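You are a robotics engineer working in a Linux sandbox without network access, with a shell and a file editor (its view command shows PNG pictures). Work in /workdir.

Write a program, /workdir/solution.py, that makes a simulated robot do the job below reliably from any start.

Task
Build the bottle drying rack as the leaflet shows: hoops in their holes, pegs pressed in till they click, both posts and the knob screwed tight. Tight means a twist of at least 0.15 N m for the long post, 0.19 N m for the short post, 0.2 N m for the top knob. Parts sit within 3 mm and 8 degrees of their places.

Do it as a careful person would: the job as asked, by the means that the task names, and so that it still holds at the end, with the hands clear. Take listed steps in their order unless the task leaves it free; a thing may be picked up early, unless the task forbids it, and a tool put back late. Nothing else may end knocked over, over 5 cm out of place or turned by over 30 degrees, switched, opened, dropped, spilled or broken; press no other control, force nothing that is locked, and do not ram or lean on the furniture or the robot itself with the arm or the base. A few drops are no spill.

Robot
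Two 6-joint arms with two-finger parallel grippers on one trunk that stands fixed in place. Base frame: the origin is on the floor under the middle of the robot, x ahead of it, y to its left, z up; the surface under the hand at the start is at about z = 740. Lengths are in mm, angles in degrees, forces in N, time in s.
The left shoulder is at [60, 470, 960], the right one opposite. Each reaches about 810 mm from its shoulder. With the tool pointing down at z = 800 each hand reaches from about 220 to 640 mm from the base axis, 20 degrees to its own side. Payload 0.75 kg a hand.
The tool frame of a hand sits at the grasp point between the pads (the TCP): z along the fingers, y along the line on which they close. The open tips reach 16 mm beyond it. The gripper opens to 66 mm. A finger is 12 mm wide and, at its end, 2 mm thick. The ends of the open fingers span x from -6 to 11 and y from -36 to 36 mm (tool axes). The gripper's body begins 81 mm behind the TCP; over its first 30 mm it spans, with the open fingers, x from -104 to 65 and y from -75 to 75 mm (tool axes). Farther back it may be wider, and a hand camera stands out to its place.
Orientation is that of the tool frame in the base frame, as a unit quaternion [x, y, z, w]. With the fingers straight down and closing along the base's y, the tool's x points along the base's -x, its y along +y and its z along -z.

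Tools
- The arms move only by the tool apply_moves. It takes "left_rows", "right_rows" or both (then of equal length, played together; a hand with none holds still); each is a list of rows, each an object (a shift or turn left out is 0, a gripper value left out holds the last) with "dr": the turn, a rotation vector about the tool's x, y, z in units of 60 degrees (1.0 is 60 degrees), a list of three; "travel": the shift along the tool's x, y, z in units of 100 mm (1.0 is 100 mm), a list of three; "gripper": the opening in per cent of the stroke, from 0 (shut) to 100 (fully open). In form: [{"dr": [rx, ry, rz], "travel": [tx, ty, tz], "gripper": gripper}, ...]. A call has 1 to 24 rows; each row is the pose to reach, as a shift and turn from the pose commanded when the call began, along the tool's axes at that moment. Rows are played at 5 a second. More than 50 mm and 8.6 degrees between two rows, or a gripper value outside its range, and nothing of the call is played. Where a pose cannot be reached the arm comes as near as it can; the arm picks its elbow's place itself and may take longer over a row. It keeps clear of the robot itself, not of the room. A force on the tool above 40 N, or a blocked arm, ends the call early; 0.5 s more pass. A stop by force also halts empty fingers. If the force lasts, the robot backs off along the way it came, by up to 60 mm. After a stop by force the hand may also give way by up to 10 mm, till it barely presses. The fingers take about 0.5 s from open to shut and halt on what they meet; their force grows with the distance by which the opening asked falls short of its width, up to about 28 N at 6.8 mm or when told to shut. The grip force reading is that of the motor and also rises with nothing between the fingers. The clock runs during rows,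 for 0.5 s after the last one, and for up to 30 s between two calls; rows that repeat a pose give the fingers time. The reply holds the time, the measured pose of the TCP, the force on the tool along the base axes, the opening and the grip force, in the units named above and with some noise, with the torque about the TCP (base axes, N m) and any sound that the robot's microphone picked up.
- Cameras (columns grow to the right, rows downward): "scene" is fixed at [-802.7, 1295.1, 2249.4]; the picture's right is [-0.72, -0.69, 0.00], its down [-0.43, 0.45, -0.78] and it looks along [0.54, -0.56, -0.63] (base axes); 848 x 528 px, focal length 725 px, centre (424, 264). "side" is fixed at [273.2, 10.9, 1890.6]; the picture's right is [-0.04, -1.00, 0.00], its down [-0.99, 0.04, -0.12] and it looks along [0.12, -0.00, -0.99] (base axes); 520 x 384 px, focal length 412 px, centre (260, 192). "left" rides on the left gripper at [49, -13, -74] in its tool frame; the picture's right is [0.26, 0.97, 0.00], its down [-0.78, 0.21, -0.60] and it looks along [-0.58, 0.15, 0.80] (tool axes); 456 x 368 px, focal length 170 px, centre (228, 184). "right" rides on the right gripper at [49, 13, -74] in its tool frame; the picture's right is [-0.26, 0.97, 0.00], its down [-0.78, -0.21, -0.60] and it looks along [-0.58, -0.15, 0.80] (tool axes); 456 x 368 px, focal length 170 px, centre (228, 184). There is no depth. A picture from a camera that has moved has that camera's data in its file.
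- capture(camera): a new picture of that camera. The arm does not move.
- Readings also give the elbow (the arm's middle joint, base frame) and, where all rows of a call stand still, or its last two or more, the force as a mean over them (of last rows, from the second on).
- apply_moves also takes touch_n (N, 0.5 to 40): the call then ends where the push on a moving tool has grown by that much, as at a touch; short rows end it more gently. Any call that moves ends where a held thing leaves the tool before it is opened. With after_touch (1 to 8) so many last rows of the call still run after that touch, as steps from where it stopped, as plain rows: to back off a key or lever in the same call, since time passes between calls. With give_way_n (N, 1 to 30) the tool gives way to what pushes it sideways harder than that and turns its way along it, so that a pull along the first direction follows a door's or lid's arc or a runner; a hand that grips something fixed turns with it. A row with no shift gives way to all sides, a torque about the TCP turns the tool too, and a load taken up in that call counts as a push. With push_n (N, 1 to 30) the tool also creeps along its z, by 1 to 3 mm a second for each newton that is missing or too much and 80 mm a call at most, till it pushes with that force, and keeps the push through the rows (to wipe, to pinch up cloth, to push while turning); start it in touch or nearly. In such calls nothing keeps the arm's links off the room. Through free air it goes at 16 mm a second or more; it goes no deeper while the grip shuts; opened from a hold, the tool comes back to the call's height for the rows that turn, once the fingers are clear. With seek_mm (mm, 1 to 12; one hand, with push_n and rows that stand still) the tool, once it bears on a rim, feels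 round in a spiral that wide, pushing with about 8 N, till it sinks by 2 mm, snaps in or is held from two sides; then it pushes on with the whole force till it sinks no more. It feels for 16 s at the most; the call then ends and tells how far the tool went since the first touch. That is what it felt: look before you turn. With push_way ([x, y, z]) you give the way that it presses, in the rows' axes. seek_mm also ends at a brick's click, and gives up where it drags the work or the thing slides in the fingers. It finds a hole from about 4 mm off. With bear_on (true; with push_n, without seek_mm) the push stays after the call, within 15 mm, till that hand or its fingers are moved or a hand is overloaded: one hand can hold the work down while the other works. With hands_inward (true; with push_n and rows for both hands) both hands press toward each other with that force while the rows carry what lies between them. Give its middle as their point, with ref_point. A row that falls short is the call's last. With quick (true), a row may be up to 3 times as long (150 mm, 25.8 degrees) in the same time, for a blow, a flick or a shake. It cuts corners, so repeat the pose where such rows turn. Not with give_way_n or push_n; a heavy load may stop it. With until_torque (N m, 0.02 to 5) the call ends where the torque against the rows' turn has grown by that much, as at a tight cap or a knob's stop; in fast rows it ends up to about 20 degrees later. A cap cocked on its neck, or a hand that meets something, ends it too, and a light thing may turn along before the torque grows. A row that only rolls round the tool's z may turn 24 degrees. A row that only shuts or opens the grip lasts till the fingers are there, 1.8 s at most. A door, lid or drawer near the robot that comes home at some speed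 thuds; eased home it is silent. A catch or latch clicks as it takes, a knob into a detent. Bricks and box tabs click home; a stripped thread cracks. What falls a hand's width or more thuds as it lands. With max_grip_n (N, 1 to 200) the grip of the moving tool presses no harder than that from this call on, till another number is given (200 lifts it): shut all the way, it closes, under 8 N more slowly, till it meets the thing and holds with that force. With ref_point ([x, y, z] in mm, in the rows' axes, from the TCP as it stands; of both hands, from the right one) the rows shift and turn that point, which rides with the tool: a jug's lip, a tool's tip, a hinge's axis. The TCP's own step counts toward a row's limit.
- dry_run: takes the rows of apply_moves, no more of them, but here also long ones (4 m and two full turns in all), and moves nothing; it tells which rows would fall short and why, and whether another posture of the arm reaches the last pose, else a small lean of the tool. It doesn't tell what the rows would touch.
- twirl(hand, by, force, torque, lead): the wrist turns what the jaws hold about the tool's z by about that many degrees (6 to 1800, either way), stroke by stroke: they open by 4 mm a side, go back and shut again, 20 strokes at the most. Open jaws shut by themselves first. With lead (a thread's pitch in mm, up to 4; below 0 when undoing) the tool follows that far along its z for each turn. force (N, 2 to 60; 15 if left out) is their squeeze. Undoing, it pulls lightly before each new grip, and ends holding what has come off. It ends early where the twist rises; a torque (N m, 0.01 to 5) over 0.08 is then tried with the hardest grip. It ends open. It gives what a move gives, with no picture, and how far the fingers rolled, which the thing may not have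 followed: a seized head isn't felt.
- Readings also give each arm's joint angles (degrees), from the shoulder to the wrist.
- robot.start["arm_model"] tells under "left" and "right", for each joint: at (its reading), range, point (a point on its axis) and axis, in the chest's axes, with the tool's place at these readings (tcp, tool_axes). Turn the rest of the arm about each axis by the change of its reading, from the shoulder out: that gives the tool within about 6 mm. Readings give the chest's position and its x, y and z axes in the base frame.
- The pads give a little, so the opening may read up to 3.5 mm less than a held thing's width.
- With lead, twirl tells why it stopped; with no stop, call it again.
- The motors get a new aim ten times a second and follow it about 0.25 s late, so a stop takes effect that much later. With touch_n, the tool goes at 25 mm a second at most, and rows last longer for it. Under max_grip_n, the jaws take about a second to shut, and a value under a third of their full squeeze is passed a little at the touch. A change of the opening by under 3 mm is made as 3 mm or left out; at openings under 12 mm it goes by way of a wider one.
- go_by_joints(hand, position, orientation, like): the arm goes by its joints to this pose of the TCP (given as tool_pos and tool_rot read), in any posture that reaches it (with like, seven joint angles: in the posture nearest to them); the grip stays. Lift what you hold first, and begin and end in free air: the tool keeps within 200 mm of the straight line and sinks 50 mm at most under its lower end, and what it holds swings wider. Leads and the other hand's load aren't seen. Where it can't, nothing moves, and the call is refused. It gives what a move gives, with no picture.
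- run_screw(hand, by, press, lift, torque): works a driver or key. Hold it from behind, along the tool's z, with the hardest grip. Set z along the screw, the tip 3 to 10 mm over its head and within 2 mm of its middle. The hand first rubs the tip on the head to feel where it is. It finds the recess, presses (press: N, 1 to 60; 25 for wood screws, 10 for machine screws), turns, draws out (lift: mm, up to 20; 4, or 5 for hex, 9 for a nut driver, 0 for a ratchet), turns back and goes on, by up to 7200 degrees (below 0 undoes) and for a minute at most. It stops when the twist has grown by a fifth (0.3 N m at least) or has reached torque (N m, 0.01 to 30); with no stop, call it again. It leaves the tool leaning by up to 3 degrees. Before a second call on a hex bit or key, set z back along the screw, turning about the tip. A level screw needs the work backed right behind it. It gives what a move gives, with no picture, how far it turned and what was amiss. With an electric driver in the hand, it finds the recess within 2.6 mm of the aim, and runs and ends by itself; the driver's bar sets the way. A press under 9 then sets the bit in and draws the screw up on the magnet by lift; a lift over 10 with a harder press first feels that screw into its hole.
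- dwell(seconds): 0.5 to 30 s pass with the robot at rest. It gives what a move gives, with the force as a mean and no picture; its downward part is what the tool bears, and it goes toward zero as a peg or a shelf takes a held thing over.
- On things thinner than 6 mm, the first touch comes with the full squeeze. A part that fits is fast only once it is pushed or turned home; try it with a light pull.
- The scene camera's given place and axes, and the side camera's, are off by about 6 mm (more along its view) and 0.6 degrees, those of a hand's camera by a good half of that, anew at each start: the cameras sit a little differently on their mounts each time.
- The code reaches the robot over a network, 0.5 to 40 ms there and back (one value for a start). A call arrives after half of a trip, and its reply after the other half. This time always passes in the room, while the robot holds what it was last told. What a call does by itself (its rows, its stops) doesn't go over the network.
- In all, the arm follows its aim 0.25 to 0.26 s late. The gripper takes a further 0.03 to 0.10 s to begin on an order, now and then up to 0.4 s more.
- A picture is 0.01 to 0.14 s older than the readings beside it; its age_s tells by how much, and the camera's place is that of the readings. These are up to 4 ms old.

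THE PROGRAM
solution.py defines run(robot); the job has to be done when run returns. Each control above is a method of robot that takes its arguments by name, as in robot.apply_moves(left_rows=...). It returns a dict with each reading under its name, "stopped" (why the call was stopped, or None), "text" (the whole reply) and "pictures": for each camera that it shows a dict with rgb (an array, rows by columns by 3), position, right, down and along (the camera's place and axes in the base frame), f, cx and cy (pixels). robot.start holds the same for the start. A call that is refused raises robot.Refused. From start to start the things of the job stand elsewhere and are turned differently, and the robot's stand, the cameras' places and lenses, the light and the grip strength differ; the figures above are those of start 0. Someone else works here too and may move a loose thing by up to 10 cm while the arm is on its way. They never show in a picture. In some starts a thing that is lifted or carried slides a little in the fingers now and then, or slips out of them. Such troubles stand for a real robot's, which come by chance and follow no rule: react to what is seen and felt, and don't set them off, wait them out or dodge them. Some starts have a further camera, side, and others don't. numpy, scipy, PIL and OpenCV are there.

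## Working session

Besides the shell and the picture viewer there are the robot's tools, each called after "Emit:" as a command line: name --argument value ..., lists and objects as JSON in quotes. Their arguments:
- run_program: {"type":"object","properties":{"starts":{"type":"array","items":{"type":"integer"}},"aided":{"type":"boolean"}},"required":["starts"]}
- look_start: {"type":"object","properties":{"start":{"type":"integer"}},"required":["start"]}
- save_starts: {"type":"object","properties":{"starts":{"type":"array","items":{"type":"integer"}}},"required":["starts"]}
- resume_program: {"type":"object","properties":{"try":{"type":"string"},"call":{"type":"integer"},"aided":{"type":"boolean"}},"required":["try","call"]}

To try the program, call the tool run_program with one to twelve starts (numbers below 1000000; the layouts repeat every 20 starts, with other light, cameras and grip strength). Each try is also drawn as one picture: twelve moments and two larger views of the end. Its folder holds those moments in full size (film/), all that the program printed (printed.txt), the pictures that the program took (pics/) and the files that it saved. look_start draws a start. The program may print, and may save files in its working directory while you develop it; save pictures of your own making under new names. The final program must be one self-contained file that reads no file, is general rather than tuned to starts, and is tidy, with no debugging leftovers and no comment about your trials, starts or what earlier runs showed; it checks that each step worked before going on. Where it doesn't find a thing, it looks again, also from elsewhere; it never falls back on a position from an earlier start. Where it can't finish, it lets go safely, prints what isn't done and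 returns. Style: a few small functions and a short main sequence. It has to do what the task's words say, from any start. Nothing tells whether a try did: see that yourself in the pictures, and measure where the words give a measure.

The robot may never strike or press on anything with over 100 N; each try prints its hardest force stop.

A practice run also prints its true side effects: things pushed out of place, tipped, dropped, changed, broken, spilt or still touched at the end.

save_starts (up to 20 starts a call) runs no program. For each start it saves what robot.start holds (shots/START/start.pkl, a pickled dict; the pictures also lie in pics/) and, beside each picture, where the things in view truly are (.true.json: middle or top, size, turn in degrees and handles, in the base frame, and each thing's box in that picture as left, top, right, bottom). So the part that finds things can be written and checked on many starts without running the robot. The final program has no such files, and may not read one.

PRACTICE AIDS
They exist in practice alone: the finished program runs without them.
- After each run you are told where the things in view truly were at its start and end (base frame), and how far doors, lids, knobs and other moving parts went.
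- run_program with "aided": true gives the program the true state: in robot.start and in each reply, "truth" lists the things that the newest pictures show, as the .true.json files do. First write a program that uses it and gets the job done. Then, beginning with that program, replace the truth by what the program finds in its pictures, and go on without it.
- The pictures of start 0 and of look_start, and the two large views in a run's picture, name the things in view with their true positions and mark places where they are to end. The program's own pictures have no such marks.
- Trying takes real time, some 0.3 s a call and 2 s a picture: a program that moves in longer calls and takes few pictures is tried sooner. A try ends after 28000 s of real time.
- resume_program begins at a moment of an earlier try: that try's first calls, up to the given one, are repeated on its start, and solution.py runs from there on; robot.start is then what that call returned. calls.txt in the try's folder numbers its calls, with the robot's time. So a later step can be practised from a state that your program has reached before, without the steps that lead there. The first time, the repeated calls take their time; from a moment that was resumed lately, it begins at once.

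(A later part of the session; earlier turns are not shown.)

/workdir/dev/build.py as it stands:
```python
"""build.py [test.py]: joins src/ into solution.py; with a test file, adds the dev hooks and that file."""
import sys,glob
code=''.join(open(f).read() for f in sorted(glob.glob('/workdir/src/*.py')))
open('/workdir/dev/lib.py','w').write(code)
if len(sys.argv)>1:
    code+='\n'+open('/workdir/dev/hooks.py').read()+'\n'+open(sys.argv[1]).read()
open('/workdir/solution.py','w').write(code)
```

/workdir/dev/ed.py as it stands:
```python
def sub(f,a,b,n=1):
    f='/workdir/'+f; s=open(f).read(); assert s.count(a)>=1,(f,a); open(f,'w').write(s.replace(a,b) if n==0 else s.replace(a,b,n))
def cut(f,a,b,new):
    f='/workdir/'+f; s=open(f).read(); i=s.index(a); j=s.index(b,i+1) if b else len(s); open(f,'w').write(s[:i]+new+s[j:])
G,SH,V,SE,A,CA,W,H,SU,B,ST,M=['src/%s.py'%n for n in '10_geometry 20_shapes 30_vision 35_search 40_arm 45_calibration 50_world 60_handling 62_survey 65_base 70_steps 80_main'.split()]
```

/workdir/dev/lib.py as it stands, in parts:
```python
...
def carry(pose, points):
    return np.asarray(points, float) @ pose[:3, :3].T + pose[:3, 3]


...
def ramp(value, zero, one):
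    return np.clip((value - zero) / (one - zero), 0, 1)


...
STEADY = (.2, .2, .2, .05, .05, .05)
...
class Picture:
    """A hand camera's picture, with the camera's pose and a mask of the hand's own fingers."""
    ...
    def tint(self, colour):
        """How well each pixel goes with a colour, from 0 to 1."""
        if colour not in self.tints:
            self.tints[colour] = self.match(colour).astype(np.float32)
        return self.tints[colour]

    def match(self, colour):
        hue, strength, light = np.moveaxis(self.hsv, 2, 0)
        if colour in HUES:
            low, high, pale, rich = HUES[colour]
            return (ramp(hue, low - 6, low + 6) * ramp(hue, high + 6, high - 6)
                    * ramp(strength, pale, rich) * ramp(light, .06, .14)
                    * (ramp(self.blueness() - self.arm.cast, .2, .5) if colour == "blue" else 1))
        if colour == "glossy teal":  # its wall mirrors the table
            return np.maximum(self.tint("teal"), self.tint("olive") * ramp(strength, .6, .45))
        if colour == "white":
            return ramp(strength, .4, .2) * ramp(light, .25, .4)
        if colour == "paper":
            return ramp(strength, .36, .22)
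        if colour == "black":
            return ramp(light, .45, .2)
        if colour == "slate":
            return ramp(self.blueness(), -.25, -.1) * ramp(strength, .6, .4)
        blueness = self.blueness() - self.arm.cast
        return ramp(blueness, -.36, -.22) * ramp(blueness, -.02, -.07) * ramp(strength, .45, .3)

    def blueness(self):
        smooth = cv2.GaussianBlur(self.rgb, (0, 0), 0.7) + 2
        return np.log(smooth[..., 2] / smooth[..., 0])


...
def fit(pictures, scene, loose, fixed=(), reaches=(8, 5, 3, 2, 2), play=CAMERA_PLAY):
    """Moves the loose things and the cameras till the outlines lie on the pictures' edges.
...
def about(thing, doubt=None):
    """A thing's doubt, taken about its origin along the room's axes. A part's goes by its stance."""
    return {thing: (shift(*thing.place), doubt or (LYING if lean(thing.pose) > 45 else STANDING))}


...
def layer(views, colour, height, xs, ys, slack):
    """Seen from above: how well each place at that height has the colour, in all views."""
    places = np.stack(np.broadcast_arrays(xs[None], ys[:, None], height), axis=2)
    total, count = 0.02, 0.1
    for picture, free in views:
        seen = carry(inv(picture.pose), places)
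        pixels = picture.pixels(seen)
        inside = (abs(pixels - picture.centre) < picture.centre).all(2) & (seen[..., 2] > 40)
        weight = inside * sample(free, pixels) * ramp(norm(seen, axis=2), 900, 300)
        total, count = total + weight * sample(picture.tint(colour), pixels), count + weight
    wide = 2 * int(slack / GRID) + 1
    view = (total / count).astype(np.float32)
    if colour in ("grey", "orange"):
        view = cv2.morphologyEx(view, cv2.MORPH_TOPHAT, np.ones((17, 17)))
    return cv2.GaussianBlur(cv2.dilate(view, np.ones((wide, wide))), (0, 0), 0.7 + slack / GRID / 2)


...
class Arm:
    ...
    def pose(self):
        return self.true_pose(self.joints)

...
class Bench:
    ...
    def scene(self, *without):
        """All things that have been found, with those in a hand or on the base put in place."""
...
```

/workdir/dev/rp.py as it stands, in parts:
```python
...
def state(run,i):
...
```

```bash
cd /workdir; cat dev/hooks.py; cat dev/t0.py dev/t3.py; cat dev/w4.py dev/w6.py; python3 dev/st.py 022
```

```text
import pickle, time, traceback, sys
np.set_printoptions(precision=1,suppress=True,linewidth=200)
_LOGF=[None]; _R=[None]; _DEPTH=[0]
def log(*a):
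    if _LOGF[0] is None: _LOGF[0]=open('log.txt','w')
    r=_R[0]
    print('%4d %5.0f'%(len(r.calls)-1,r.t) if r else '',' '*_DEPTH[0],*a,file=_LOGF[0],flush=True)
class Rec:
    """records calls"""
    def __init__(s,robot):
        s._r=robot; s.start=robot.start; s.Refused=robot.Refused; s.calls=[('start',{},robot.start)]; s.truth=robot.start.get('truth'); s.t=0; s.known={}; _R[0]=s
    def __getattr__(s,n):
        def f(**k):
            r=getattr(s._r,n)(**k); s.calls.append((n,k,r)); s.t=r.get('t',s.t)
            if r.get('truth'): s.truth=r['truth']
            h=[l for l in r.get('text','').split('\n') if 'heard' in l]
            h+=[l[-90:] for l in r.get('text','').split('\n') if 'out of reach' in l]
            if h or r.get('stopped'): log('!!',h,r.get('stopped'))
            return r
        return f
    def save(s): pickle.dump(s.calls,open('log.pkl','wb'))
def xyw(pose): return np.r_[pose[:3,3],bearing(pose[:,0]),lean(pose)]
def _spy(name,before=None,after=None,cls=None):
    f=getattr(cls,name) if cls else globals()[name]
    def g(*a,**k):
        t0=time.process_time()
        if before: m=before(*a,**k); m is None or log(name,m)
        _DEPTH[0]+=1
        try: r=f(*a,**k)
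        except Trouble as e:
            _DEPTH[0]-=1
            if not hasattr(e,'told'): e.told=1; log('TROUBLE in',name,e)
            raise
        _DEPTH[0]-=1
        if after:
            m=after(r,*a,**k); dt=time.process_time()-t0
            m is None or log(name,'->',m,'cpu%.0f'%dt if dt>4 else '')
        return r
    g.__name__=name
    if cls: setattr(cls,name,g)
    else: globals()[name]=g
def _tr(name): return [(t['centre'],t['yaw'],t['tilt']) for t in (_R[0].truth or []) if name.split()[-1] in t['name'] and name.split()[0] in t['name']]
def _near(bench,part):
    c=[t for t in _tr(part.name)]
    return min(c,key=lambda t:norm(np.subtract(t[0][:2],part.place[:2]))) if c and part.pose is not None else c
def _st(a): return 'F %s T %.2f open %.1f'%(a.force,a.twist,a.opening)
_fit=fit; _last={'fit':''}
def fit(pictures,scene,loose,*a,**k):
    b={t:t.pose for t in loose}; r=_fit(pictures,scene,loose,*a,**k)
    _last['fit']=' '.join('%s %.2f/%d d%s'%(t.name,*r[t],np.r_[t.pose[:3,3]-b[t][:3,3],norm(to_six(inv(b[t])@t.pose)[3:])]) for t in loose)
    return r
_glance=glance
def glance(*a,**k):
    try: return _glance(*a,**k)
    finally: log('glance',_last.get('fit'))
_seat={}
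def _err(a):
    if not a.held or 'seat' not in _seat: return ''
    return 'foot %s'%((a.pose@inv(a.grasp))[:3,3]-(_seat['bench'].base.pose@_seat['seat'])[:3,3])
def _pk(bench,arm,seat,*a): _seat.update(bench=bench,seat=seat); return arm.held.name
def snap(B):
    T=[B.base,B.leaflet,B.mat,B.insert,*B.parts]
    return dict(poses=[t.pose for t in T],seats=[p.seat for p in B.parts],area=B.area,arms={a.name:(a.offsets,a.mount,a.cast,B.parts.index(a.held) if a.held else None,a.grasp) for a in (B.left,B.right)})
_S={}; _B=[None]
_spy('__init__',lambda b,r:_B.__setitem__(0,b),None,Bench)
_spy('look',lambda a:_S.__setitem__(len(_R[0].calls),snap(_B[0])),None,Arm)
_spy('locate_parts',None,lambda r,b,P:'%s base %s'%([(p.name,None if p.pose is None else xyw(p.pose).round()) for p in b.loose() if p.pose is None or lean(p.pose)>10],xyw(b.base.pose)))
_spy('best_pulls',None,lambda r,b,n:(n,xyw(b.base.pose),overreach(b,flat(b.base.place),flat(b.base.pose[:,0])),len(r)))
_spy('drag',lambda b,a,g,m:(a.name,carry(g,(3,0,12)),np.round(m),'tilt %.0f'%(180-lean(g))),lambda r,b,a,g,m:(xyw(b.base.pose),_last['fit'],_tr('rack base')))
_spy('pick',lambda b,a,p,g:(a.name,p.name,xyw(p.pose),'tilt %.0f'%(180-lean(g)),g[:3,3].round()),lambda r,b,a,p,g:_st(a))
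_spy('grip',lambda a,o:None if o else ('tips',carry(a.pose,[(3,a.opening/2,16),(3,-a.opening/2,16)])[:,2]),None,Arm)
_spy('bring_near',None,lambda r,b,p:(p.name,r) if p.pose is not None and lean(p.pose)>45 or r else None)
_spy('pecks',_pk)
def _crowns():
    b=_tr('rack base')
    return b and [(n[0],wrap(t[1]-b[0][1],90)) for n in('yellow crown','blue crown') for t in _tr(n) if t[0][2]>860]
def _hoops(): return [t[2] for t in _tr('hoop')]
_spy('misfit',None,lambda r,b,p,s,P:(p.name,s[0,3],None if r is None else (to_six(r),'mid %.1f'%carry(r,p.middle)[0]),_last['fit'].split()[-5 if 0 else len(p.name.split())],_hoops() if 'hoop' in p.name else _crowns()))
_spy('pinch',lambda b,h,e:h.seat[0,3])
_spy('let_go',lambda a:(_err(a),_st(a)) if a.held and a.held.seat is not None else None)
_spy('play',None,lambda r,a,P,*x,**k:(_err(a),_st(a)) if a.held and a.held.seat is not None else None,Arm)
_spy('move',None,lambda r,a,S,*x,**k:'step q6 %.0f '%a.joints[5]+_st(a) if len(S)==3 and S[0][5]==5 else None,Arm)
_spy('seen_height',None,lambda r,b,a:'%.1f'%(r-(a.pose@inv(a.grasp))[2,3]))
_spy('is_fast',None,lambda r,b,a:r)
_spy('hunt',None,lambda r,b,p,P:None if r[0]>.66 and lean(r[1])<10 else (p.name,'%.2f'%r[0],r[1] is None or xyw(r[1]).round(),_tr(p.name)))
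_spy('stroke',None,lambda r,b,p:'%.2f'%r)
_spy('push',lambda a,g:_err(a),lambda r,a,g:_err(a)+_st(a),Arm)
_spy('press',None,lambda r,a,g,f:'%g '%f+_err(a)+_st(a),Arm)
_spy('check_grip',None,lambda r,b,a,p:(_last['fit'],'truth',_near(b,a.held)))
_spy('put_down',lambda b,a,p:xyw(p),lambda r,b,a,p:'done')
_spy('roll',None,lambda r,a,ang,*x,**k:'%.0f %s q6 %.0f '%(ang,r,a.joints[5])+_err(a)+_st(a) if k else None,Arm)
_spy('travel'); _spy('plan',None,lambda r,*a:'none' if r is None else None)
_spy('recover',lambda b,n:n,lambda r,b,n:'ok')
_spy('screw_on',lambda b,p:p.name,lambda r,b,p:(_B[0].right.look() and _tr(p.name),_crowns(),_tr('rack base')))
for _n in ('set_hoop','press_peg','set_crown','start_thread','survey','count_parts','straighten_hoops'): _spy(_n,None,lambda r,*a:'ok')
_run=run
def run(robot):
    robot=Rec(robot)
    try: _run(robot); log('END')
    except Exception: log(traceback.format_exc()); print('CRASH')
    finally: robot.save(); pickle.dump(_S,open('snaps.pkl','wb'))
ATTEMPTS=4
_sab={}
_travel0=travel
def travel(bench,arm,goal,*a,**k):
    if 'rng' not in _sab:
        r=_sab['rng']=np.random.default_rng(int(abs(sum(_R[0].start['right_joint angles']))*10)+int(_R[0].start['pictures']['left']['rgb'].sum()%1000))
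        _sab['todo']=[bench.hoops[r.integers(3)],bench.pegs['orange'][r.integers(3)],bench.pegs['green'][r.integers(3)],bench.parts[r.integers(9)]]
    if arm.held and arm.held in _sab['todo']:
        _sab['todo']=[p for p in _sab['todo'] if p is not arm.held]; share=_sab['rng'].uniform(.08,.55)
        def run(poses,gripper=None):
            del arm.run
            arm.play(poses[:int(len(poses)*share)+1]); log('SABOTAGE',arm.held.name,arm.pose[:3,3].round()); arm.grip(60); arm.grip(0)
            raise Trouble('dropped')
        arm.run=run
    return _travel0(bench,arm,goal,*a,**k)
_persist=persist
def persist(bench,step,*d):
    if step.__name__ in('straighten_hoops','screw_on','set_crown'): return
    if _sab.get('skip')==step.__name__: return
    try: return _persist(bench,step,*d)
    except Trouble:
        if step.__name__ not in('set_hoop','press_peg'): raise
        log('SABOTAGE','skip',step.__name__); _sab['skip']=step.__name__
        for arm in sorted(bench.arms,key=lambda arm:arm.pose[2,3]): stand_down(bench,arm)
from rp import *
ims=[]
for run,caps,nm in (('022_start45',(315,350),'orange'),('022_start49',(323,330),'orange'),('021_start27',(341,),'orange'),('022_start43',(),'orange')):
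  C=calls(run)
  for c in caps:
    B,a,p=state(run,c); peg=[q for q in B.parts if q.seat is None and q.pose is not None and lean(q.pose)>45 and nm in q.name][0]; B.scene()
    m=carry(peg.pose,peg.middle)
    ims+=[crop(p,m,70,2),crop(p,m,70,2,draw(p,B.scene(),1)),crop(p,m,70,2,np.repeat(p.tint('orange')[...,None]*255,3,2)),crop(p,m,70,2,np.repeat((p.hsv[...,:1]-10)*8,3,2)),crop(p,m,70,2,np.repeat((p.hsv[...,1:2]-.4)*425,3,2))]
    u=p.project(m).astype(int); print(run,c,[np.round(p.hsv[u[1]+dy,u[0]+dx]*(1,100,100)) for dx,dy in((0,0),(25,25),(-25,25))])
show(ims,5)
from sv import *
ims=[]
for name,pn in (('019_start12','long post'),('021_start27','long post'),('021_start29','short post')):
    B,P,T=get(name); B.area=table_area(P); place_fixtures(B,P)
    for p in P: p.mask_room(B.area)
    for part in (*B.crowns,B.knob): part.pose=hunt(B,part,P)[1]
    part=[p for p in B.parts if p.name==pn][0]; arm=B.arm_for(part); own=[p for p in P if p.arm is arm]
    cs=[t for t in T if t[0]==ds.TN.get(pn,pn)]; print(name,[(t[1],t[2]) for t in cs],'cast %.2f'%arm.cast,xyw(B.insert.pose))
    st,yaws,ends=list(stances(part,743))[pn=='short post']
    for s,pose in search(own,part.shape,st,yaws,B.half(arm),B.scene(part),count=5 if 'long' in pn else 3): print('  %.2f'%s,xyw(pose),['%.2f'%likeness(B,part,shift(z=2)@pose@e,own)[0] for e in ends])
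    c=cs[0][1]
    for p in [p for p in own if visible(p,c)][-4:]:
        ims+=[crop(p,c,45,2),crop(p,c,45,2,np.repeat(p.tint(part.shape[0][1])[...,None]*255,3,2))]
    ims+=[np.zeros((5,5))]*(-len(ims)%8)
show(ims,8)
 41 DD | 66 134
 43 P DD h h <hoop [352. 317. 848.]> [146 travel dropped] P h DDDDDDDDD <orange peg [431. 131. 875.]> [356 travel dropped] o@13 o2@16 <green peg [506. 141. 871.]> [451 travel dropped] g@13 g@16 g@13 [554 press_peg no orange peg is to be had] [586 press_peg no orange peg is to be had] [614 press_peg no orange peg is to be had] [642 press_peg no orange peg is to be had] <skip press_peg> END | 642 1386
 45 h <hoop [370. 155. 864.]> [77 travel dropped] h [134 set_hoop no hoop is to be had] [167 set_hoop no hoop is to be had] [195 set_hoop no hoop is to be had] [223 set_hoop no hoop is to be had] <skip set_hoop> P D <orange peg [451. 154. 860.]> [263 travel dropped] P [315 pick the orange peg is not where it was seen] [350 pick the orange peg is not where it was seen] [385 pick the orange peg is not where it was seen] <skip press_peg> END | 390 868
 46 DDD <hoop [395. 112. 883.]> [101 travel dropped] P [162 set_hoop the rack base is not where it was seen] {169 ['heard: thud, thud']  24 (left hand): the held thing left the tool} [169 move the left arm stopped in row 24 (left hand): the held th] h h [243 set_hoop no hoop is to be seen] [276 set_hoop no hoop is to be seen] [304 set_hoop no hoop is to be seen] [332 set_hoop no hoop is to be seen] <skip set_hoop> o2@13 <orange peg [471. 273. 856.]> [375 travel dropped] o@13 o@10 <green peg [532. 193. 893.]> [456 travel dropped] [463 press_peg the rack base is not where it was seen] [475 press_peg the left hand is held up] P g@13 <green peg [550. 261. 873.]> [550 travel dropped] P g@13 g@16 END | 650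 1345
 47 P DDDD h h <hoop [347. 354. 895.]> [172 travel dropped] h4 DD o@13 <orange peg [440. 210. 857.]> [321 travel dropped] o@13 o@13 <green peg [506. 88. 878.]> [404 travel dropped] [439 pick the green peg lies the other way round] P g@13 g@10 g@16 END | 556 1057
 49 DDD h <hoop [379. 255. 852.]> [119 travel dropped] h <hoop [370. 354. 886.]> [183 travel dropped] h DD <orange peg [430. 123. 855.]> [279 travel dropped] {280 []  2 (left hand): the held thing left the tool} [280 move the left arm stopped in row 2 (left hand): the held thi] P [330 pick the orange peg is not where it was seen] o@13 o@13 g@13 g@13 <green peg [533. 284. 866.]> [457 travel dropped] [468 press_peg the left hand is held up] [480 press_peg the left hand is held up] P [489 put_down the left hand is held up] <skip press_peg> P END | 504 1007
 51 P D h <hoop [366. 255. 920.]> {119 ['heard: thud'] None} [120 travel dropped] P {176 []  5 (left hand): the force on the tool passed its limit at 41 N (the} [176 move the left arm stopped in row 5 (left hand): the force on] h h <orange peg [365. 208. 855.]> [268 travel dropped] o2@13 o@13 o@13 g@13 g@13 <green peg [459. 369. 869.]> [391 travel dropped] P g@13 END | 467 876
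 53 D | 52 109
```

```bash
cd /workdir; python3 dev/build.py dev/t0.py; for s in 43 45 46 47 49 51; do echo == $s; grep -n -A4 "pick ('left', 'orange peg'\|pick ('right', 'orange peg'" runs/022_start$s/log.txt | grep -v "grip\|push" | cut -c1-170 | head -24; done
```

```text
== 43
163: 346   678   pick ('left', 'orange peg', array([448.5, 214.6, 745.9, -26.9,   0.3]), 'tilt 8', array([ 0.,  0., 77.]))
164- 348   682    glance orange peg 0.98/55 d[-6.6  1.   0.8  0.3]
165- 350   684    glance orange peg 1.00/113 d[-0.4 -0.1  0.6  1.2]
167- 353   690   pick -> F [-0.2  0.7 -2.2] T 0.00 open 11.0 
--
182: 388   756   pick ('left', 'orange peg', array([435.3, 285.2, 745.8, -27.2,   0.3]), 'tilt 8', array([ 0.,  0., 77.]))
183- 390   789    glance orange peg 0.98/54 d[-2.1  0.4  0.9  2.9]
184- 392   792    glance orange peg 0.99/116 d[-0.1 -0.2  0.3  5.9]
186- 396   799   pick -> F [-0.6  0.1 -1.5] T 0.00 open 11.0 
--
207: 409   819   pick ('left', 'orange peg', array([428.2, 354.7, 744.9, -15.6,   0.2]), 'tilt 0', array([ 0.,  0., 77.]))
208- 411   854    glance orange peg 1.00/44 d[-1.8  0.2  1.2  1.3]
209- 413   856    glance orange peg 1.00/97 d[-0.4 -0.1  0.6  5.1]
211- 416   862   pick -> F [-0.3 -0.2 -2.2] T 0.00 open 11.0 
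== 45
113: 251   510   pick ('left', 'orange peg', array([422.7, 195.6, 747.2,  91.6,   0.1]), 'tilt 32', array([ 0.,  0., 77.]))
114- 254   523    glance orange peg 0.90/72 d[ 0.5 -1.2  0.3  0.1]
115- 256   525    glance orange peg 0.89/168 d[0.1 0.1 0.1 0.5]
117- 260   532   pick -> F [ 0.3 -1.  -3. ] T 0.02 open 11.1 
--
140: 312   660    pick ('left', 'orange peg', array([394.8,  15.2, 747.1, -67.6,  90.5]), 'tilt 100', array([-12.,   0.,  75.]))
141- 315   667     glance orange peg 0.30/83 d[-0.3 -0.4 -1.   2.8]
142- 315   667    TROUBLE in pick the orange peg is not where it was seen
143- 315   667  recover 2
144- 348   731    hunt -> ('orange peg', '0.73', array([394.,  15., 749., -50.,  92.]), [([459.0, 326.0, 789.0], -103.0, 0), ([443.0, 258.0, 789.0], -103.0, 0), ([375.0, 
--
147: 348   731    pick ('left', 'orange peg', array([394.3,  15.5, 748.7, -49.8,  92. ]), 'tilt 90', array([-12.,   0.,  77.]))
148- 350   766     glance orange peg 0.09/78 d[-0.3 -1.2  0.1  0.8]
149- 350   766    TROUBLE in pick the orange peg is not where it was seen
150- 350   766  recover 3
151- 383   831   locate_parts -> [('hoop', array([506., 403., 745., 103.,  88.])), ('orange peg', array([394.,  14., 750., -52.,  92.])), ('short post', array([ 485., -64
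--
153: 383   831    pick ('left', 'orange peg', array([394.2,  14. , 750.2, -52.5,  92. ]), 'tilt 80', array([-12.,   0.,  79.]))
154- 385   855     glance orange peg 0.00/70 d[0. 0. 0. 0.]
155- 385   855    TROUBLE in pick the orange peg is not where it was seen
156- 385   855  SABOTAGE skip press_peg
157- 390   868  END
== 46
124: 332   692   pick ('left', 'orange peg', array([466.1, 249.1, 747.2, -32. ,   0.1]), 'tilt 0', array([ 0.,  0., 77.]))
125- 334   703    glance orange peg 0.90/48 d[0.6 0.2 0.9 0.7]
126- 336   705    glance orange peg 0.99/101 d[-0.2 -0.1  0.4  4.5]
128- 339   711   pick -> F [-0.2  0.2 -2.2] T 0.03 open 11.2 
--
152: 365   751   pick ('left', 'orange peg', array([462.6, 318.9, 746.8, -12.8,   0.2]), 'tilt 0', array([ 0.,  0., 77.]))
153- 367   755    glance orange peg 1.00/48 d[1.1 0.2 0.6 2.6]
154- 369   757    glance orange peg 1.00/101 d[-0.1  0.   0.2  3.2]
156- 372   764   pick -> F [ 0.5 -0.6 -2. ] T 0.02 open 10.8 
--
166: 407   830   pick ('left', 'orange peg', array([471.4, 273.3, 745.7, -46.5,   0.1]), 'tilt 0', array([ 0.,  0., 77.]))
167- 409   863    glance orange peg 1.00/49 d[0.7 0.2 0.9 0.8]
168- 411   866    glance orange peg 1.00/102 d[-0.1  0.   0.3  2.4]
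170- 414   872   pick -> F [ 0.7  0.5 -1.7] T -0.01 open 10.8 
--
186: 427   891   pick ('left', 'orange peg', array([459.6, 388.9, 746.3, -10.1,   0.1]), 'tilt 0', array([ 0.,  0., 77.]))
187- 429   895    glance orange peg 1.00/46 d[0.7 0.5 1.1 0.3]
188- 431   897    glance orange peg 0.99/105 d[-0.4 -0.3  1.2  0.8]
190- 434   903   pick -> F [-0.2  0.3 -1.7] T 0.03 open 10.8 
== 47
139: 289   549   pick ('left', 'orange peg', array([456.6, 224.3, 747.1, -31.5,   0.2]), 'tilt 8', array([ 0.,  0., 77.]))
140- 291   553    glance orange peg 1.00/58 d[-1.9  1.2  1.   2.5]
141- 293   555    glance orange peg 1.00/121 d[-0.4  0.1  0.5  1. ]
143- 296   561   pick -> F [-0.1  0.2 -2.3] T 0.00 open 10.8 
--
158: 309   580   pick ('left', 'orange peg', array([450. , 294.3, 746.4, -15.7,   0.1]), 'tilt 0', array([ 0.,  0., 77.]))
159- 311   584    glance orange peg 1.00/49 d[-2.2  1.   1.2  1.3]
160- 313   586    glance orange peg 1.00/104 d[-0.4 -0.   1.   8.3]
162- 318   596   pick -> F [-0.6  0.5 -2.1] T 0.02 open 10.8 
--
170: 353   661   pick ('left', 'orange peg', array([441.9, 209.3, 745.9, -44. ,   0.1]), 'tilt 0', array([ 0.,  0., 77.]))
171- 355   671    glance orange peg 0.88/49 d[-1.3  0.1  0.5  1.3]
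172- 357   673    glance orange peg 0.87/106 d[0.  0.1 0.4 1.9]
174- 360   679   pick -> F [-0.3 -0.1 -1.7] T 0.02 open 10.8 
--
190: 374   699   pick ('left', 'orange peg', array([442.8, 364.9, 745.7, -15.2,   0.1]), 'tilt 0', array([ 0.,  0., 77.]))
191- 376   703    glance orange peg 1.00/48 d[-2.1  0.2  1.5  2.2]
192- 378   705    glance orange peg 1.00/103 d[-0.5 -0.   1.4  4. ]
194- 381   711   pick -> F [-0.9  0.  -2.1] T -0.05 open 10.8 
== 49
110: 269   522   pick ('left', 'orange peg', array([460.1, 207.2, 747.4, -30.6,   0.3]), 'tilt 0', array([ 0.,  0., 77.]))
111- 271   526    glance orange peg 0.93/46 d[-1.3  0.1  0.4  1.1]
112- 273   528    glance orange peg 0.98/104 d[-0.4  0.   0.3  0.4]
114- 276   534   pick -> F [ 0.5  0.  -2. ] T 0.02 open 11.0 
--
128: 312   602    pick ('left', 'orange peg', array([414.5,  91.7, 765.5, 143.8,  93.2]), 'tilt 100', array([-12.,   0.,  31.]))
129- 314   619     glance orange peg 0.94/94 d[-1.6  1.   2.5  0.7]
130- 316   622     glance orange peg 0.92/195 d[-0.6 -0.   1.1  1.1]
--
141: 328   648   pick ('left', 'orange peg', array([509.4, 456.2, 746.3, -78.1,  90.1]), 'tilt 48', array([-7.,  0., 83.]))
142- 330   653    glance orange peg 0.47/100 d[-2.2  0.8  3.   3.8]
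143- 330   653   TROUBLE in pick the orange peg is not where it was seen
144- 330   653  recover 3
145- 363   716    hunt -> ('orange peg', '0.33', array([ 259., -115.,  746., -113.,   91.]), [([470.0, 345.0, 789.0], -95.0, 0), ([465.0, 275.0, 789.0], -95.0, 0), ([496.
--
149: 363   716   pick ('left', 'orange peg', array([462.2, 277.9, 746.9, -28.4,   0.5]), 'tilt 0', array([ 0.,  0., 77.]))
150- 365   750    glance orange peg 1.00/50 d[-1.1 -0.   0.3  0.5]
151- 367   752    glance orange peg 1.00/106 d[-0.2 -0.   0.6  0.7]
153- 370   758   pick -> F [ 0.1  0.2 -1.6] T 0.03 open 11.0 
--
169: 384   780   pick ('left', 'orange peg', array([467.8, 347.4, 746.2, -14.5,   0.3]), 'tilt 0', array([ 0.,  0., 77.]))
170- 386   785    glance orange peg 0.96/49 d[-2.   0.3  0.9  1.3]
171- 388   787    glance orange peg 0.97/108 d[-0.3 -0.1  0.4  2.4]
173- 391   794   pick -> F [ 0.  -0.3 -2.9] T -0.02 open 11.0 
== 51
119: 258   491   pick ('left', 'orange peg', array([389.6, 344.4, 746.3, -16.6,   0.1]), 'tilt 0', array([ 0.,  0., 77.]))
120- 260   496    glance orange peg 0.98/45 d[-0.9 -0.7  0.9  0.5]
121- 262   498    glance orange peg 1.00/99 d[-0.4 -0.1  0.8  5.5]
123- 265   504   pick -> F [-0.2  1.  -2.7] T 0.00 open 10.9 
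--
155: 301   564   pick ('left', 'orange peg', array([390.4, 413.9, 746.3,   0.3,   0.1]), 'tilt 0', array([ 0.,  0., 77.]))
156- 303   569    glance orange peg 1.00/45 d[-1.5 -0.8  0.3  0.7]
157- 305   571    glance orange peg 1.00/97 d[ 0.   0.1 -0.1  2.3]
159- 308   577   pick -> F [ 0.8 -0.5 -1.1] T 0.01 open 10.9 
--
175: 322   598   pick ('left', 'orange peg', array([391.5, 483.7, 745.9,   1.2,   0.1]), 'tilt 0', array([ 0.,  0., 77.]))
176- 324   603    glance orange peg 0.98/45 d[-2.1 -0.3  0.4  0.6]
177- 326   605    glance orange peg 1.00/96 d[ 0.  -0.2  0.2  1.5]
179- 329   611   pick -> F [-0.1  0.6 -2. ] T 0.00 open 10.9 
```

```bash
cd /workdir; cat > dev/w7.py <<'E'
from rp import *
# stats of wood / peg saturation per run
cases=[('022_start45',(254,315,350,385)),('022_start49',(271,314,323,330)),('021_start27',(341,)),('022_start47',(355,))]
old=Picture.match
def variant(kind):
    def match(self,colour):
        if colour!='orange' or kind=='old': return old(self,colour)
        hue,s,l=np.moveaxis(self.hsv,2,0); h=ramp(hue,2,14)*ramp(hue,44,32)*ramp(l,.06,.14)
        if kind=='open': return h*np.maximum(s-.3,0)/.3
        if kind=='hi': return h*ramp(s,.45,.75)
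        if kind=='rel':
            w=old(self,'wood')>.9; m=np.median(s[w]) if w.mean()>.03 else .4
            return h*ramp(s,m,m+.2)
        if kind=='loc':
            t=(h*np.maximum(s-.3,0)).astype(np.float32)
            return np.minimum(cv2.morphologyEx(t,cv2.MORPH_TOPHAT,np.ones((45,45)))/.2,1)
    return match
out={}
for run,caps in cases:
  for c in caps:
    row=[]
    for kind in('old','open','hi','rel','loc'):
        Picture.match=variant(kind)
        B,a,p=state(run,c); B.scene()
        peg=min([q for q in B.parts if q.seat is None and q.pose is not None and 'orange' in q.name],key=lambda q:norm(carry(q.pose,q.middle)-a.pose[:3,3]))
        b=peg.pose; sh,n=fit([p],B.scene(),about(peg),(),(7,5,3,2,2),STEADY)[peg]
        row.append('%s %.2f/%d %s'%(kind,sh,n,peg.pose[:3,3]-b[:3,3]))
    w=old(p,'wood')>.9
    print(run,c,'wood',np.percentile(p.hsv[...,1][w]*100,(10,50,90)),*row,sep=' | ')
E
python3 dev/w7.py
```

```text
022_start45 | 254 | wood | [39.5 50.  57. ] | old 0.90/72 [ 0.5 -1.2  0.3] | open 0.89/72 [ 0.5 -1.   0.2] | hi 0.86/72 [ 0.5 -0.8 -0.1] | rel 0.88/73 [ 0.5 -0.8 -0.1] | loc 0.90/72 [ 0.5 -1.2  0.4]
022_start45 | 315 | wood | [38.5 50.  54.8] | old 0.31/84 [-0.1 -0.3 -0.4] | open 0.94/85 [ 0.2 -0.8  3. ] | hi 0.83/83 [ 0.1 -0.4  2.9] | rel 0.90/83 [ 0.1 -0.4  3.2] | loc 0.89/83 [-0.1  0.1  3.3]
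022_start45 | 350 | wood | [41.1 50.8 56.4] | old 0.09/78 [-0.3 -1.2  0.1] | open 0.95/77 [ 1.  -0.6  1. ] | hi 0.82/78 [0.4 0.  1.5] | rel 0.82/77 [0.2 0.2 1.9] | loc 0.68/77 [-0.1  0.4  2.1]
022_start45 | 385 | wood | [44.1 53.  58.1] | old 0.00/70 [0. 0. 0.] | open 0.94/68 [-0.2  2.3  0.8] | hi 0.64/70 [0.6 0.9 0.1] | rel 0.77/70 [-0.3  2.4  1.1] | loc 0.68/68 [0.  1.9 0.9]
022_start49 | 271 | wood | [42.  53.5 81.1] | old 0.93/46 [-1.3  0.1  0.4] | open 0.94/47 [-1.2  0.1  0.3] | hi 1.00/47 [-1.2  0.1  0.2] | rel 1.00/48 [-1.2  0.1  0.1] | loc 0.96/47 [-1.3  0.1  0.4]
022_start49 | 314 | wood | [38.6 52.6 74.6] | old 0.94/94 [-1.6  1.   2.5] | open 0.98/94 [-1.4  0.9  2.2] | hi 0.97/92 [-1.1  0.9  1.4] | rel 0.99/90 [-0.4  0.8 -0.5] | loc 0.95/94 [-1.8  1.   2.9]
022_start49 | 323 | wood | [38.5 54.6 58.2] | old 0.35/62 [ 3.2  0.2 -0.6] | open 1.00/61 [-1.1  1.1 -5.4] | hi 0.89/64 [ 0.2  0.3 -2.3] | rel 0.92/64 [ 0.3  0.2 -2. ] | loc 0.95/61 [ 1.1 -0.4 -0.1]
022_start49 | 330 | wood | [47.9 52.3 55.3] | old 0.46/101 [-2.1  0.7  3.4] | open 0.97/100 [-2.2  0.1  1.6] | hi 0.94/99 [-2.   0.5  3. ] | rel 0.94/99 [-2.   0.5  3.1] | loc 0.88/101 [-2.1  1.   3.6]
021_start27 | 341 | wood | [33.6 41.4 64.3] | old 0.90/98 [-1.6 -0.9  0.8] | open 0.79/99 [-3.7 -1.8  2.4] | hi 0.81/99 [-3.5 -1.8  2.3] | rel 0.92/98 [-1.6 -0.9  0.8] | loc 0.62/103 [-1.2 -1.9  4.3]
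022_start47 | 355 | wood | [45.9 53.2 61.1] | old 0.88/49 [-1.3  0.1  0.5] | open 0.98/48 [-1.3  0.1  0.6] | hi 1.00/50 [-1.3  0.1  0.7] | rel 1.00/48 [-1.3  0.   0.7] | loc 0.84/49 [-1.3  0.1  0.4]
```

```bash
cd /workdir; cat > dev/e.py <<'E'
from ed import *
cut(V,"            return (ramp(hue, low - 6","        if colour == \"glossy teal\"",'''            tint = (ramp(hue, low - 6, low + 6) * ramp(hue, high + 6, high - 6)
                    * ramp(strength, pale, rich) * ramp(light, .06, .14))
            if colour == "orange":  # wood has the same hue, but is paler
                return tint * (1 + 0.7 * ramp(strength, .6, .8))
            return tint * (ramp(self.blueness() - self.arm.cast, .2, .5) if colour == "blue" else 1)
''')
sub(V,"How well each pixel goes with a colour, from 0 to 1.","How well each pixel goes with a colour, from 0 to about 1.")
sub(SE,"cv2.dilate(view, np.ones((wide, wide)))","cv2.dilate(np.minimum(view, 1), np.ones((wide, wide)))")
E
(cd dev; python3 e.py); python3 dev/build.py dev/t0.py; sed -i "s/for kind in('old','open','hi','rel','loc')/for kind in('old',)/" dev/w7.py; python3 dev/w7.py; sed -n '/^ 44[0-9] /,/^ 490 /p' runs/022_start49/log.txt | cut -c1-220; echo;  sed -n '/^ 44[0-9] /,/^ 490 /p' runs/022_start46/log.txt | cut -c1-220
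```

```text
022_start45 | 254 | wood | [39.5 50.  57. ] | old 0.89/72 [ 0.5 -1.   0.2]
022_start45 | 315 | wood | [38.5 50.  54.8] | old 0.95/85 [ 0.3 -0.7  3.2]
022_start45 | 350 | wood | [41.1 50.8 56.4] | old 0.90/78 [ 0.6 -0.2  1.4]
022_start45 | 385 | wood | [44.1 53.  58.1] | old 0.91/68 [-0.7  2.9  1.2]
022_start49 | 271 | wood | [42.  53.5 81.1] | old 0.94/47 [-1.2  0.1  0.3]
022_start49 | 314 | wood | [38.6 52.6 74.6] | old 0.98/94 [-1.4  0.9  2.2]
022_start49 | 323 | wood | [38.5 54.6 58.2] | old 1.00/61 [ 0.1  0.4 -2.7]
022_start49 | 330 | wood | [47.9 52.3 55.3] | old 0.95/99 [-2.2  0.3  1.3]
021_start27 | 341 | wood | [33.6 41.4 64.3] | old 0.86/98 [-3.6 -1.9  2.3]
022_start47 | 355 | wood | [45.9 53.2 61.1] | old 0.98/50 [-1.3  0.1  0.7]
 440   874   push -> foot [ 3.  -2.5 12.7]F [ 1.3 -0.4  4.9] T -0.06 open 11.0 
 441   875   press -> 4 foot [-0.3  1.2  9.3]F [-0.6  1.7  5. ] T -0.07 open 11.0 
 442   876   press -> 7 foot [0.1 0.5 5.5]F [ 1.2  0.  10.2] T 0.03 open 11.0 
 443   878   press -> 10 foot [ 1.2 -1.2  4.3]F [ 1.1  0.9 13.8] T 0.00 open 11.0 
 444   879      !! ['heard: snap'] None
 444   879   press -> 13 foot [ 0.3 -0.7  0.6]F [-2.5  2.3 11.5] T -0.05 open 11.0 
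 444   879   let_go ('foot [ 0.3 -0.7  0.6]', 'F [-2.5  2.3 11.5] T -0.05 open 11.0')
 445   880    play -> ('foot [ 0.9 -1.1  0.6]', 'F [1.3 0.2 6.3] T -0.07 open 11.0') 
 447   884  press_peg -> ok 
 447   884   pick ('left', 'green peg', array([538.7, 342.2, 745.7, -16.8,   0.1]), 'tilt 8', array([ 0.,  0., 95.]))
 449   889    glance green peg 1.00/100 d[-2.5  0.6 -0.6  0.6]
 451   891    glance green peg 1.00/223 d[-0.  -0.1 -0.1  0.5]
 452   893    grip ('tips', array([822.7, 822.7]))
 454   897   pick -> F [ 0.9 -0.1 -1.5] T 0.06 open 11.0 
 454   897   pecks green peg
 455   899    SABOTAGE green peg [533. 284. 866.]
 456   901    grip ('tips', array([850.2, 850.4]))
 457   903   TROUBLE in travel dropped
 457   903  recover 1
 462   916  recover -> ok 
 462   916   pecks green peg
 464   920   glance rack base 0.98/308 d[-0.3  0.8 -0.1  0.1]
 464   920   check_grip -> ('green peg 0.18/49 d[-0.5  0.5 -0.2  0.1]', 'truth', ([473.0, 85.0, 841.0], -107.0, 3)) 
 466   924   glance rack base 0.97/330 d[-0.  -0.2 -0.   0.1]
 466   924   check_grip -> ('green peg 0.71/91 d[-1.8 -1.5 -1.   1.2]', 'truth', ([474.0, 85.0, 841.0], -106.0, 4)) 
 468   928  TROUBLE in press_peg the left hand is held up
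 468   928  recover 2
 474   944  recover -> ok 
 474   944   pecks green peg
 476   947   glance rack base 0.98/294 d[-1.3  0.5 -0.1  0.2]
 476   947   check_grip -> ('green peg 0.73/102 d[-0.6  7.3  0.4  4. ]', 'truth', ([482.0, 94.0, 843.0], -122.0, 3)) 
 478   950   glance rack base 0.98/324 d[-0.1  0.1 -0.2  0.1]
 478   950   check_grip -> ('green peg 0.76/100 d[ 0.1  3.  -0.5  2.1]', 'truth', ([482.0, 92.0, 841.0], -122.0, 3)) 
 480   954  TROUBLE in press_peg the left hand is held up
 480   954  recover 3
 485   968   put_down [417.9 339.4 745.9 -20.1  34.1]
 487   972    check_grip -> ('green peg 0.72/123 d[-1.  -0.1  1.2  0.9]', 'truth', ([454.0, 324.0, 821.0], -96.0, 29)) 
 489   976   TROUBLE in put_down the left hand is held up
 489   976  SABOTAGE skip press_peg
 492   984  put_down [416.9 339.2 745.8 -20.   33.2]
 494   988   check_grip -> ('green peg 0.74/127 d[-4.7  1.6  3.9  2.1]', 'truth', ([450.0, 325.0, 821.0], -96.0, 32)) 
 496   992   push foot [-59.2 247.6  -2.8]
 497   994   push -> foot [-59.7 248.5 -13.7]F [ 2. -1.  6.] T -0.07 open 11.0 
 500   999  put_down -> done 
 504  1007  END

 440   914   push -> foot [-0.1 -0.3 10.3]F [-0.8  0.4  3.3] T -0.04 open 10.8 
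 441   916   press -> 4 foot [-0.  -0.1  8.8]F [-3.2  2.2  6. ] T 0.09 open 10.8 
 442   917   press -> 7 foot [-0.3  0.2  5. ]F [ 1.6 -0.8 11.3] T 0.06 open 10.8 
 443   918      !! ['heard: snap'] None
 443   918   press -> 10 foot [-0.1  0.3  0.9]F [-1.6  1.9  8.1] T 0.08 open 10.8 
 443   918   let_go ('foot [-0.1  0.3  0.9]', 'F [-1.6  1.9  8.1] T 0.08 open 10.8')
 444   919    play -> ('foot [-0.   0.2  0.9]', 'F [1.6 0.1 6.3] T 0.05 open 10.8') 
 446   923  press_peg -> ok 
 446   923   pick ('left', 'green peg', array([536.8, 252.3, 746.2, -20.8,   0.1]), 'tilt 16', array([ 0.,  0., 95.]))
 448   927    glance green peg 0.99/111 d[-0.5  0.6  0.4  0.9]
 450   929    glance green peg 1.00/239 d[0.1 0.  0.1 1.7]
 451   932    grip ('tips', array([826.9, 826.9]))
 453   935   pick -> F [-0.2 -0.6 -1.3] T 0.04 open 11.2 
 453   935   pecks green peg
 454   937    SABOTAGE green peg [532. 193. 893.]
 455   938    grip ('tips', array([878.1, 877.4]))
 456   940   TROUBLE in travel dropped
 456   940  recover 1
 461   953  recover -> ok 
 461   953   pecks green peg
 463   956   glance rack base 0.50/199 d[-3.6 -2.8 -0.5  0.9]
 463   956  TROUBLE in press_peg the rack base is not where it was seen
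 463   956  recover 2
 469   972  recover -> ok 
 469   972   pecks green peg
 471   975   glance rack base 0.88/180 d[-0.7 -1.1 -0.5  0.2]
 471   975   check_grip -> ('green peg 0.13/53 d[ 0.2  3.4 -0.3  1.3]', 'truth', ([437.0, 28.0, 828.0], -115.0, 23)) 
 473   978   glance rack base 0.90/176 d[ 0.7  0.5 -0.4  0.2]
 473   978   check_grip -> ('green peg 0.72/145 d[-2.6 -2.9 -1.4  1.9]', 'truth', ([440.0, 27.0, 827.0], -115.0, 25)) 
 475   983  TROUBLE in press_peg the left hand is held up
 475   983  recover 3
 481   999   put_down [408.6 517.  742.1   8.7  51.8]
 484  1006    check_grip -> ('green peg 0.70/71 d[ 4.5 -2.5 -5.7  4.4]', 'truth', ([425.0, 520.0, 802.0], -68.0, 72)) 
 485  1008    push foot [-46.1 498.7 -14.9]
 486  1010    push -> foot [-46.1 498.5 -23.8]F [ 1.  -0.1  2. ] T 0.00 open 10.8 
 489  1015   put_down -> done 
 518  1072    hunt -> ('hoop', '0.58', array([311.,  -1., 759.,  48.,   0.]), [([308.0, 2.0, 798.0], -132.0, 5), ([281.0, -28.0, 797.0], -132.0, 5), ([137.0, -464.0, 5.0], -108.0, 88)]) 
 518  1072    hunt -> ('green peg', '0.93', array([ 364.,  500.,  749., -174.,   92.]), [([526.0, 397.0, 817.0], -87.0, 0), ([530.0, 327.0, 817.0], -87.0, 0), ([429.0, 522.0, 748.0], -75.0, 91)]) 
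 518  1072    hunt -> ('hoop', '0.58', array([311.,  -1., 759.,  48.,   0.]), [([308.0, 2.0, 798.0], -132.0, 5), ([281.0, -28.0, 797.0], -132.0, 5), ([137.0, -464.0, 5.0], -108.0, 88)]) 
 518  1072   locate_parts -> [('green peg', array([ 364.,  500.,  749., -174.,   92.]))] base [ 408.9   39.5  744.2 -132.1    1.5] cpu9
 518  1072  recover -> ok cpu10
 518  1072   pick ('left', 'green peg', array([ 363.7,  499.9,  748.5, -173.8,   91.8]), 'tilt 55', array([-10.,   0., 102.]))
 520  1088    glance green peg 0.90/162 d[0.1 1.4 0.6 2. ]
 522  1090    glance green peg 0.89/340 d[-0.2 -0.   0.   0.8]
 523  1093    push 
 524  1094    push -> F [-4.8 -0.9  4.3] T 0.01 open 27.6 
 524  1094    grip ('tips', array([743.7, 744.2]))
 526  1098   pick -> F [ 2.7 -0.2 -1.9] T -0.04 open 11.2 
 526  1098   pecks green peg
 529  1109   glance rack base 0.66/168 d[-0.3 -0.  -0.   0.5]
 529  1109   check_grip -> ('green peg 1.00/152 d[-3.4 -6.2  0.4  3.8]', 'truth', ([452.0, 15.0, 866.0], 167.0, 2)) 
 531  1111   glance rack base 0.73/246 d[-0.6 -0.1 -0.4  0. ]
 531  1111   check_grip -> ('green peg 0.99/139 d[-0.1 -0.3 -0.   0.3]', 'truth', ([453.0, 18.0, 848.0], 167.0, 2)) 
 532  1113   push foot [-0.6  0.6 14.1]
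 533  1115   push -> foot [1.8 0.2 8.8]F [-2.2  3.4  1.5] T 0.01 open 10.8 
 534  1116   press -> 4 foot [2.  0.4 7.1]F [1.2 0.3 5.4] T -0.07 open 10.8 
 535  1118   press -> 10 foot [1.8 0.6 3.5]F [ 1.8 -1.1 10.1] T -0.02 open 10.8 
 536  1119      !! ['heard: snap'] None
 536  1119   press -> 13 foot [ 1.2  1.2 -0.9]F [ 3.  -2.2 14.4] T 0.00 open 10.8 
 536  1119   let_go ('foot [ 1.2  1.2 -0.9]', 'F [ 3.  -2.2 14.4] T 0.00 open 10.8')
 537  1120    play -> ('foot [ 1.2  1.  -1. ]', 'F [ 4.5 -4.2  5.4] T -0.01 open 10.8') 
 539  1124  press_peg -> ok 
 539  1124   pick ('left', 'green peg', array([531.9, 322.9, 746.5, -13.5,   0.2]), 'tilt 16', array([ 0.,  0., 95.]))
 542  1131    glance green peg 0.99/111 d[1.1 0.2 0.1 2. ]
 544  1134    glance green peg 0.99/241 d[-0.1  0.   0.1  1.9]
 545  1136    grip ('tips', array([825., 825.]))
 547  1140   pick -> F [ 0.8  0.1 -2.2] T 0.00 open 11.2 
 547  1140   pecks green peg
 548  1141    SABOTAGE green peg [550. 261. 873.]
 549  1143    grip ('tips', array([857.4, 856.8]))
 550  1144   TROUBLE in travel dropped
 550  1144  recover 1
 582  1205    hunt -> ('hoop', '0.00', True, [([305.0, -1.0, 798.0], -132.0, 2), ([278.0, -31.0, 797.0], -132.0, 2), ([137.0, -464.0, 5.0], -108.0, 88)]) 
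 582  1205    hunt -> ('green peg', '0.94', array([561., 259., 752.,  12.,  92.]), [([526.0, 397.0, 817.0], -87.0, 0), ([626.0, 290.0, 750.0], -71.0, 93), ([453.0, 19.0, 833.0], 167.0, 2)]) 
 582  1205    hunt -> ('hoop', '0.00', True, [([305.0, -1.0, 798.0], -132.0, 2), ([278.0, -31.0, 797.0], -132.0, 2), ([137.0, -464.0, 5.0], -108.0, 88)]) 
 582  1205   locate_parts -> [('hoop', None), ('green peg', array([561., 259., 752.,  12.,  92.]))] base [ 408.6   39.7  744.3 -132.1    1.5] cpu7
 582  1205  recover -> ok cpu7
 582  1205   plan -> none 
 582  1205   plan -> none 
 582  1205    pick ('left', 'green peg', array([ 561.2,  259.4,  752. , -167.8,   92.2]), 'tilt 110', array([-11.,   0.,  91.]))
 584  1220     glance green peg 0.97/76 d[-9.6 -5.1  7.1  1. ]
 586  1222     glance green peg 0.92/157 d[-1.2 -0.6  0.6  0.3]
 587  1224     push 
 588  1226     push -> F [-1.6  0.4  2.2] T 0.04 open 28.0 
 588  1226     grip ('tips', array([751.5, 751.9]))
 590  1230    pick -> F [ 0.  -0.2 -2.3] T 0.03 open 11.2 
 590  1230    put_down [532.2 468.3 747.  118.9  90. ]
 593  1238     check_grip -> ('green peg 0.83/72 d[ 0.8 -0.  -1.2  1. ]', 'truth', ([526.0, 397.0, 817.0], -87.0, 0)) 
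 594  1240     push foot [ -9.8 354.6 -10.7]
 595  1242     push -> foot [ -8.9 355.1 -12.3]F [-4.  -2.1 18.8] T 0.01 open 11.2 
 598  1247    put_down -> done 
 598  1247   bring_near -> ('green peg', True) 
 598  1247   pick ('left', 'green peg', array([533.7, 468.2, 752.6,  42.5,  89.7]), 'tilt 48', array([-4.,  0., 98.]))
 600  1252    glance green peg 0.77/158 d[-4.6  6.3  0.   0.5]
 602  1254    glance green peg 1.00/329 d[-3.2  5.2 -4.3  1.5]
 604  1258    push 
 605  1260    push -> F [-1.  -0.3  9.4] T 0.02 open 28.3 
 605  1260    grip ('tips', array([744.2, 745.1]))
 607  1263   pick -> F [ 2.5  1.2 -2.2] T 0.01 open 11.2 
 607  1263   pecks green peg
 610  1274   glance rack base 0.69/396 d[-0.4  0.4 -0.3  0.2]
 610  1274   check_grip -> ('green peg 1.00/159 d[-0.4  1.1  0.7  2.5]', 'truth', ([539.0, 112.0, 868.0], -144.0, 5)) 
 612  1277   glance rack base 0.70/379 d[ 0.3 -0.2 -0.2  0.1]
 612  1277   check_grip -> ('green peg 1.00/149 d[-0.  -0.5 -0.3  0.5]', 'truth', ([541.0, 114.0, 854.0], -144.0, 2)) 
 615  1282   push foot [-0.4 -1.1 15. ]
 616  1283   push -> foot [-0.5 -2.1  9.2]F [-0.6 -0.2  1.4] T 0.04 open 10.8 
 617  1285   press -> 4 foot [-0.7 -1.2  5.3]F [-4.4  0.7  1. ] T 0.00 open 10.8 
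 618  1286   press -> 10 foot [-1.  -1.  -0.2]F [ 3.7 -1.5 10.1] T 0.03 open 10.8 
 619  1287      !! ['heard: snap'] None
 619  1287   press -> 13 foot [-1.1 -0.4 -4.3]F [-1.7  0.7 13.7] T 0.08 open 10.8 
 619  1287   let_go ('foot [-1.1 -0.4 -4.3]', 'F [-1.7  0.7 13.7] T 0.08 open 10.8')
 620  1288    play -> ('foot [-1.1 -0.4 -4.2]', 'F [ 0.4 -0.2  2.8] T -0.02 open 10.8') 
 622  1292  press_peg -> ok 
 622  1292   pick ('left', 'green peg', array([528.4, 392.9, 746.4,  -4.4,   0.1]), 'tilt 16', array([ 0.,  0., 95.]))
 625  1300    glance green peg 0.98/110 d[0.3 0.4 0.3 0.6]
 627  1302    glance green peg 0.98/238 d[-0.  -0.   0.1  2.2]
 628  1304    grip ('tips', array([826.7, 826.7]))
 630  1308   pick -> F [ 0.2 -0.5 -3. ] T 0.05 open 11.2 
 630  1308   pecks green peg
 633  1315   glance rack base 0.89/352 d[-2.  -0.8  0.4  0.5]
 633  1315   check_grip -> ('green peg 1.00/95 d[ 0.  -0.5 -0.   0.3]', 'truth', ([498.0, 65.0, 867.0], -127.0, 1)) 
 635  1318   glance rack base 0.86/342 d[ 0.5  0.5 -0.   0.1]
 635  1318   check_grip -> ('green peg 0.97/91 d[0.  0.1 0.3 0.1]', 'truth', ([495.0, 68.0, 850.0], -126.0, 2)) 
 638  1323   push foot [ 0.3 -0.4 13.7]
 639  1324   push -> foot [ 1.8 -1.4 10.7]F [ 0.8 -0.5  0.9] T -0.02 open 11.2 
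 640  1326   press -> 4 foot [-0.5  0.5  6.2]F [-0.6  0.4  2.5] T 0.06 open 11.2 
 641  1327   press -> 10 foot [-0.6  0.7  1.1]F [-0.6  0.5 12. ] T -0.01 open 11.2 
 642  1328   press -> 13 foot [-0.1  0.3  0.7]F [ 1.3 -2.1 11.9] T 0.03 open 11.2 
 643  1330      !! ['heard: snap'] None
 643  1330   press -> 16 foot [ 0.3  1.1 -3.5]F [-0.8 -0.2 19.1] T 0.01 open 11.2 
 643  1330   let_go ('foot [ 0.3  1.1 -3.5]', 'F [-0.8 -0.2 19.1] T 0.01 open 11.2')
 644  1331    play -> ('foot [ 1.3  0.8 -3.4]', 'F [-2.8  2.7  3.4] T 0.02 open 11.2') 
 646  1334  press_peg -> ok 
 650  1345  END
```

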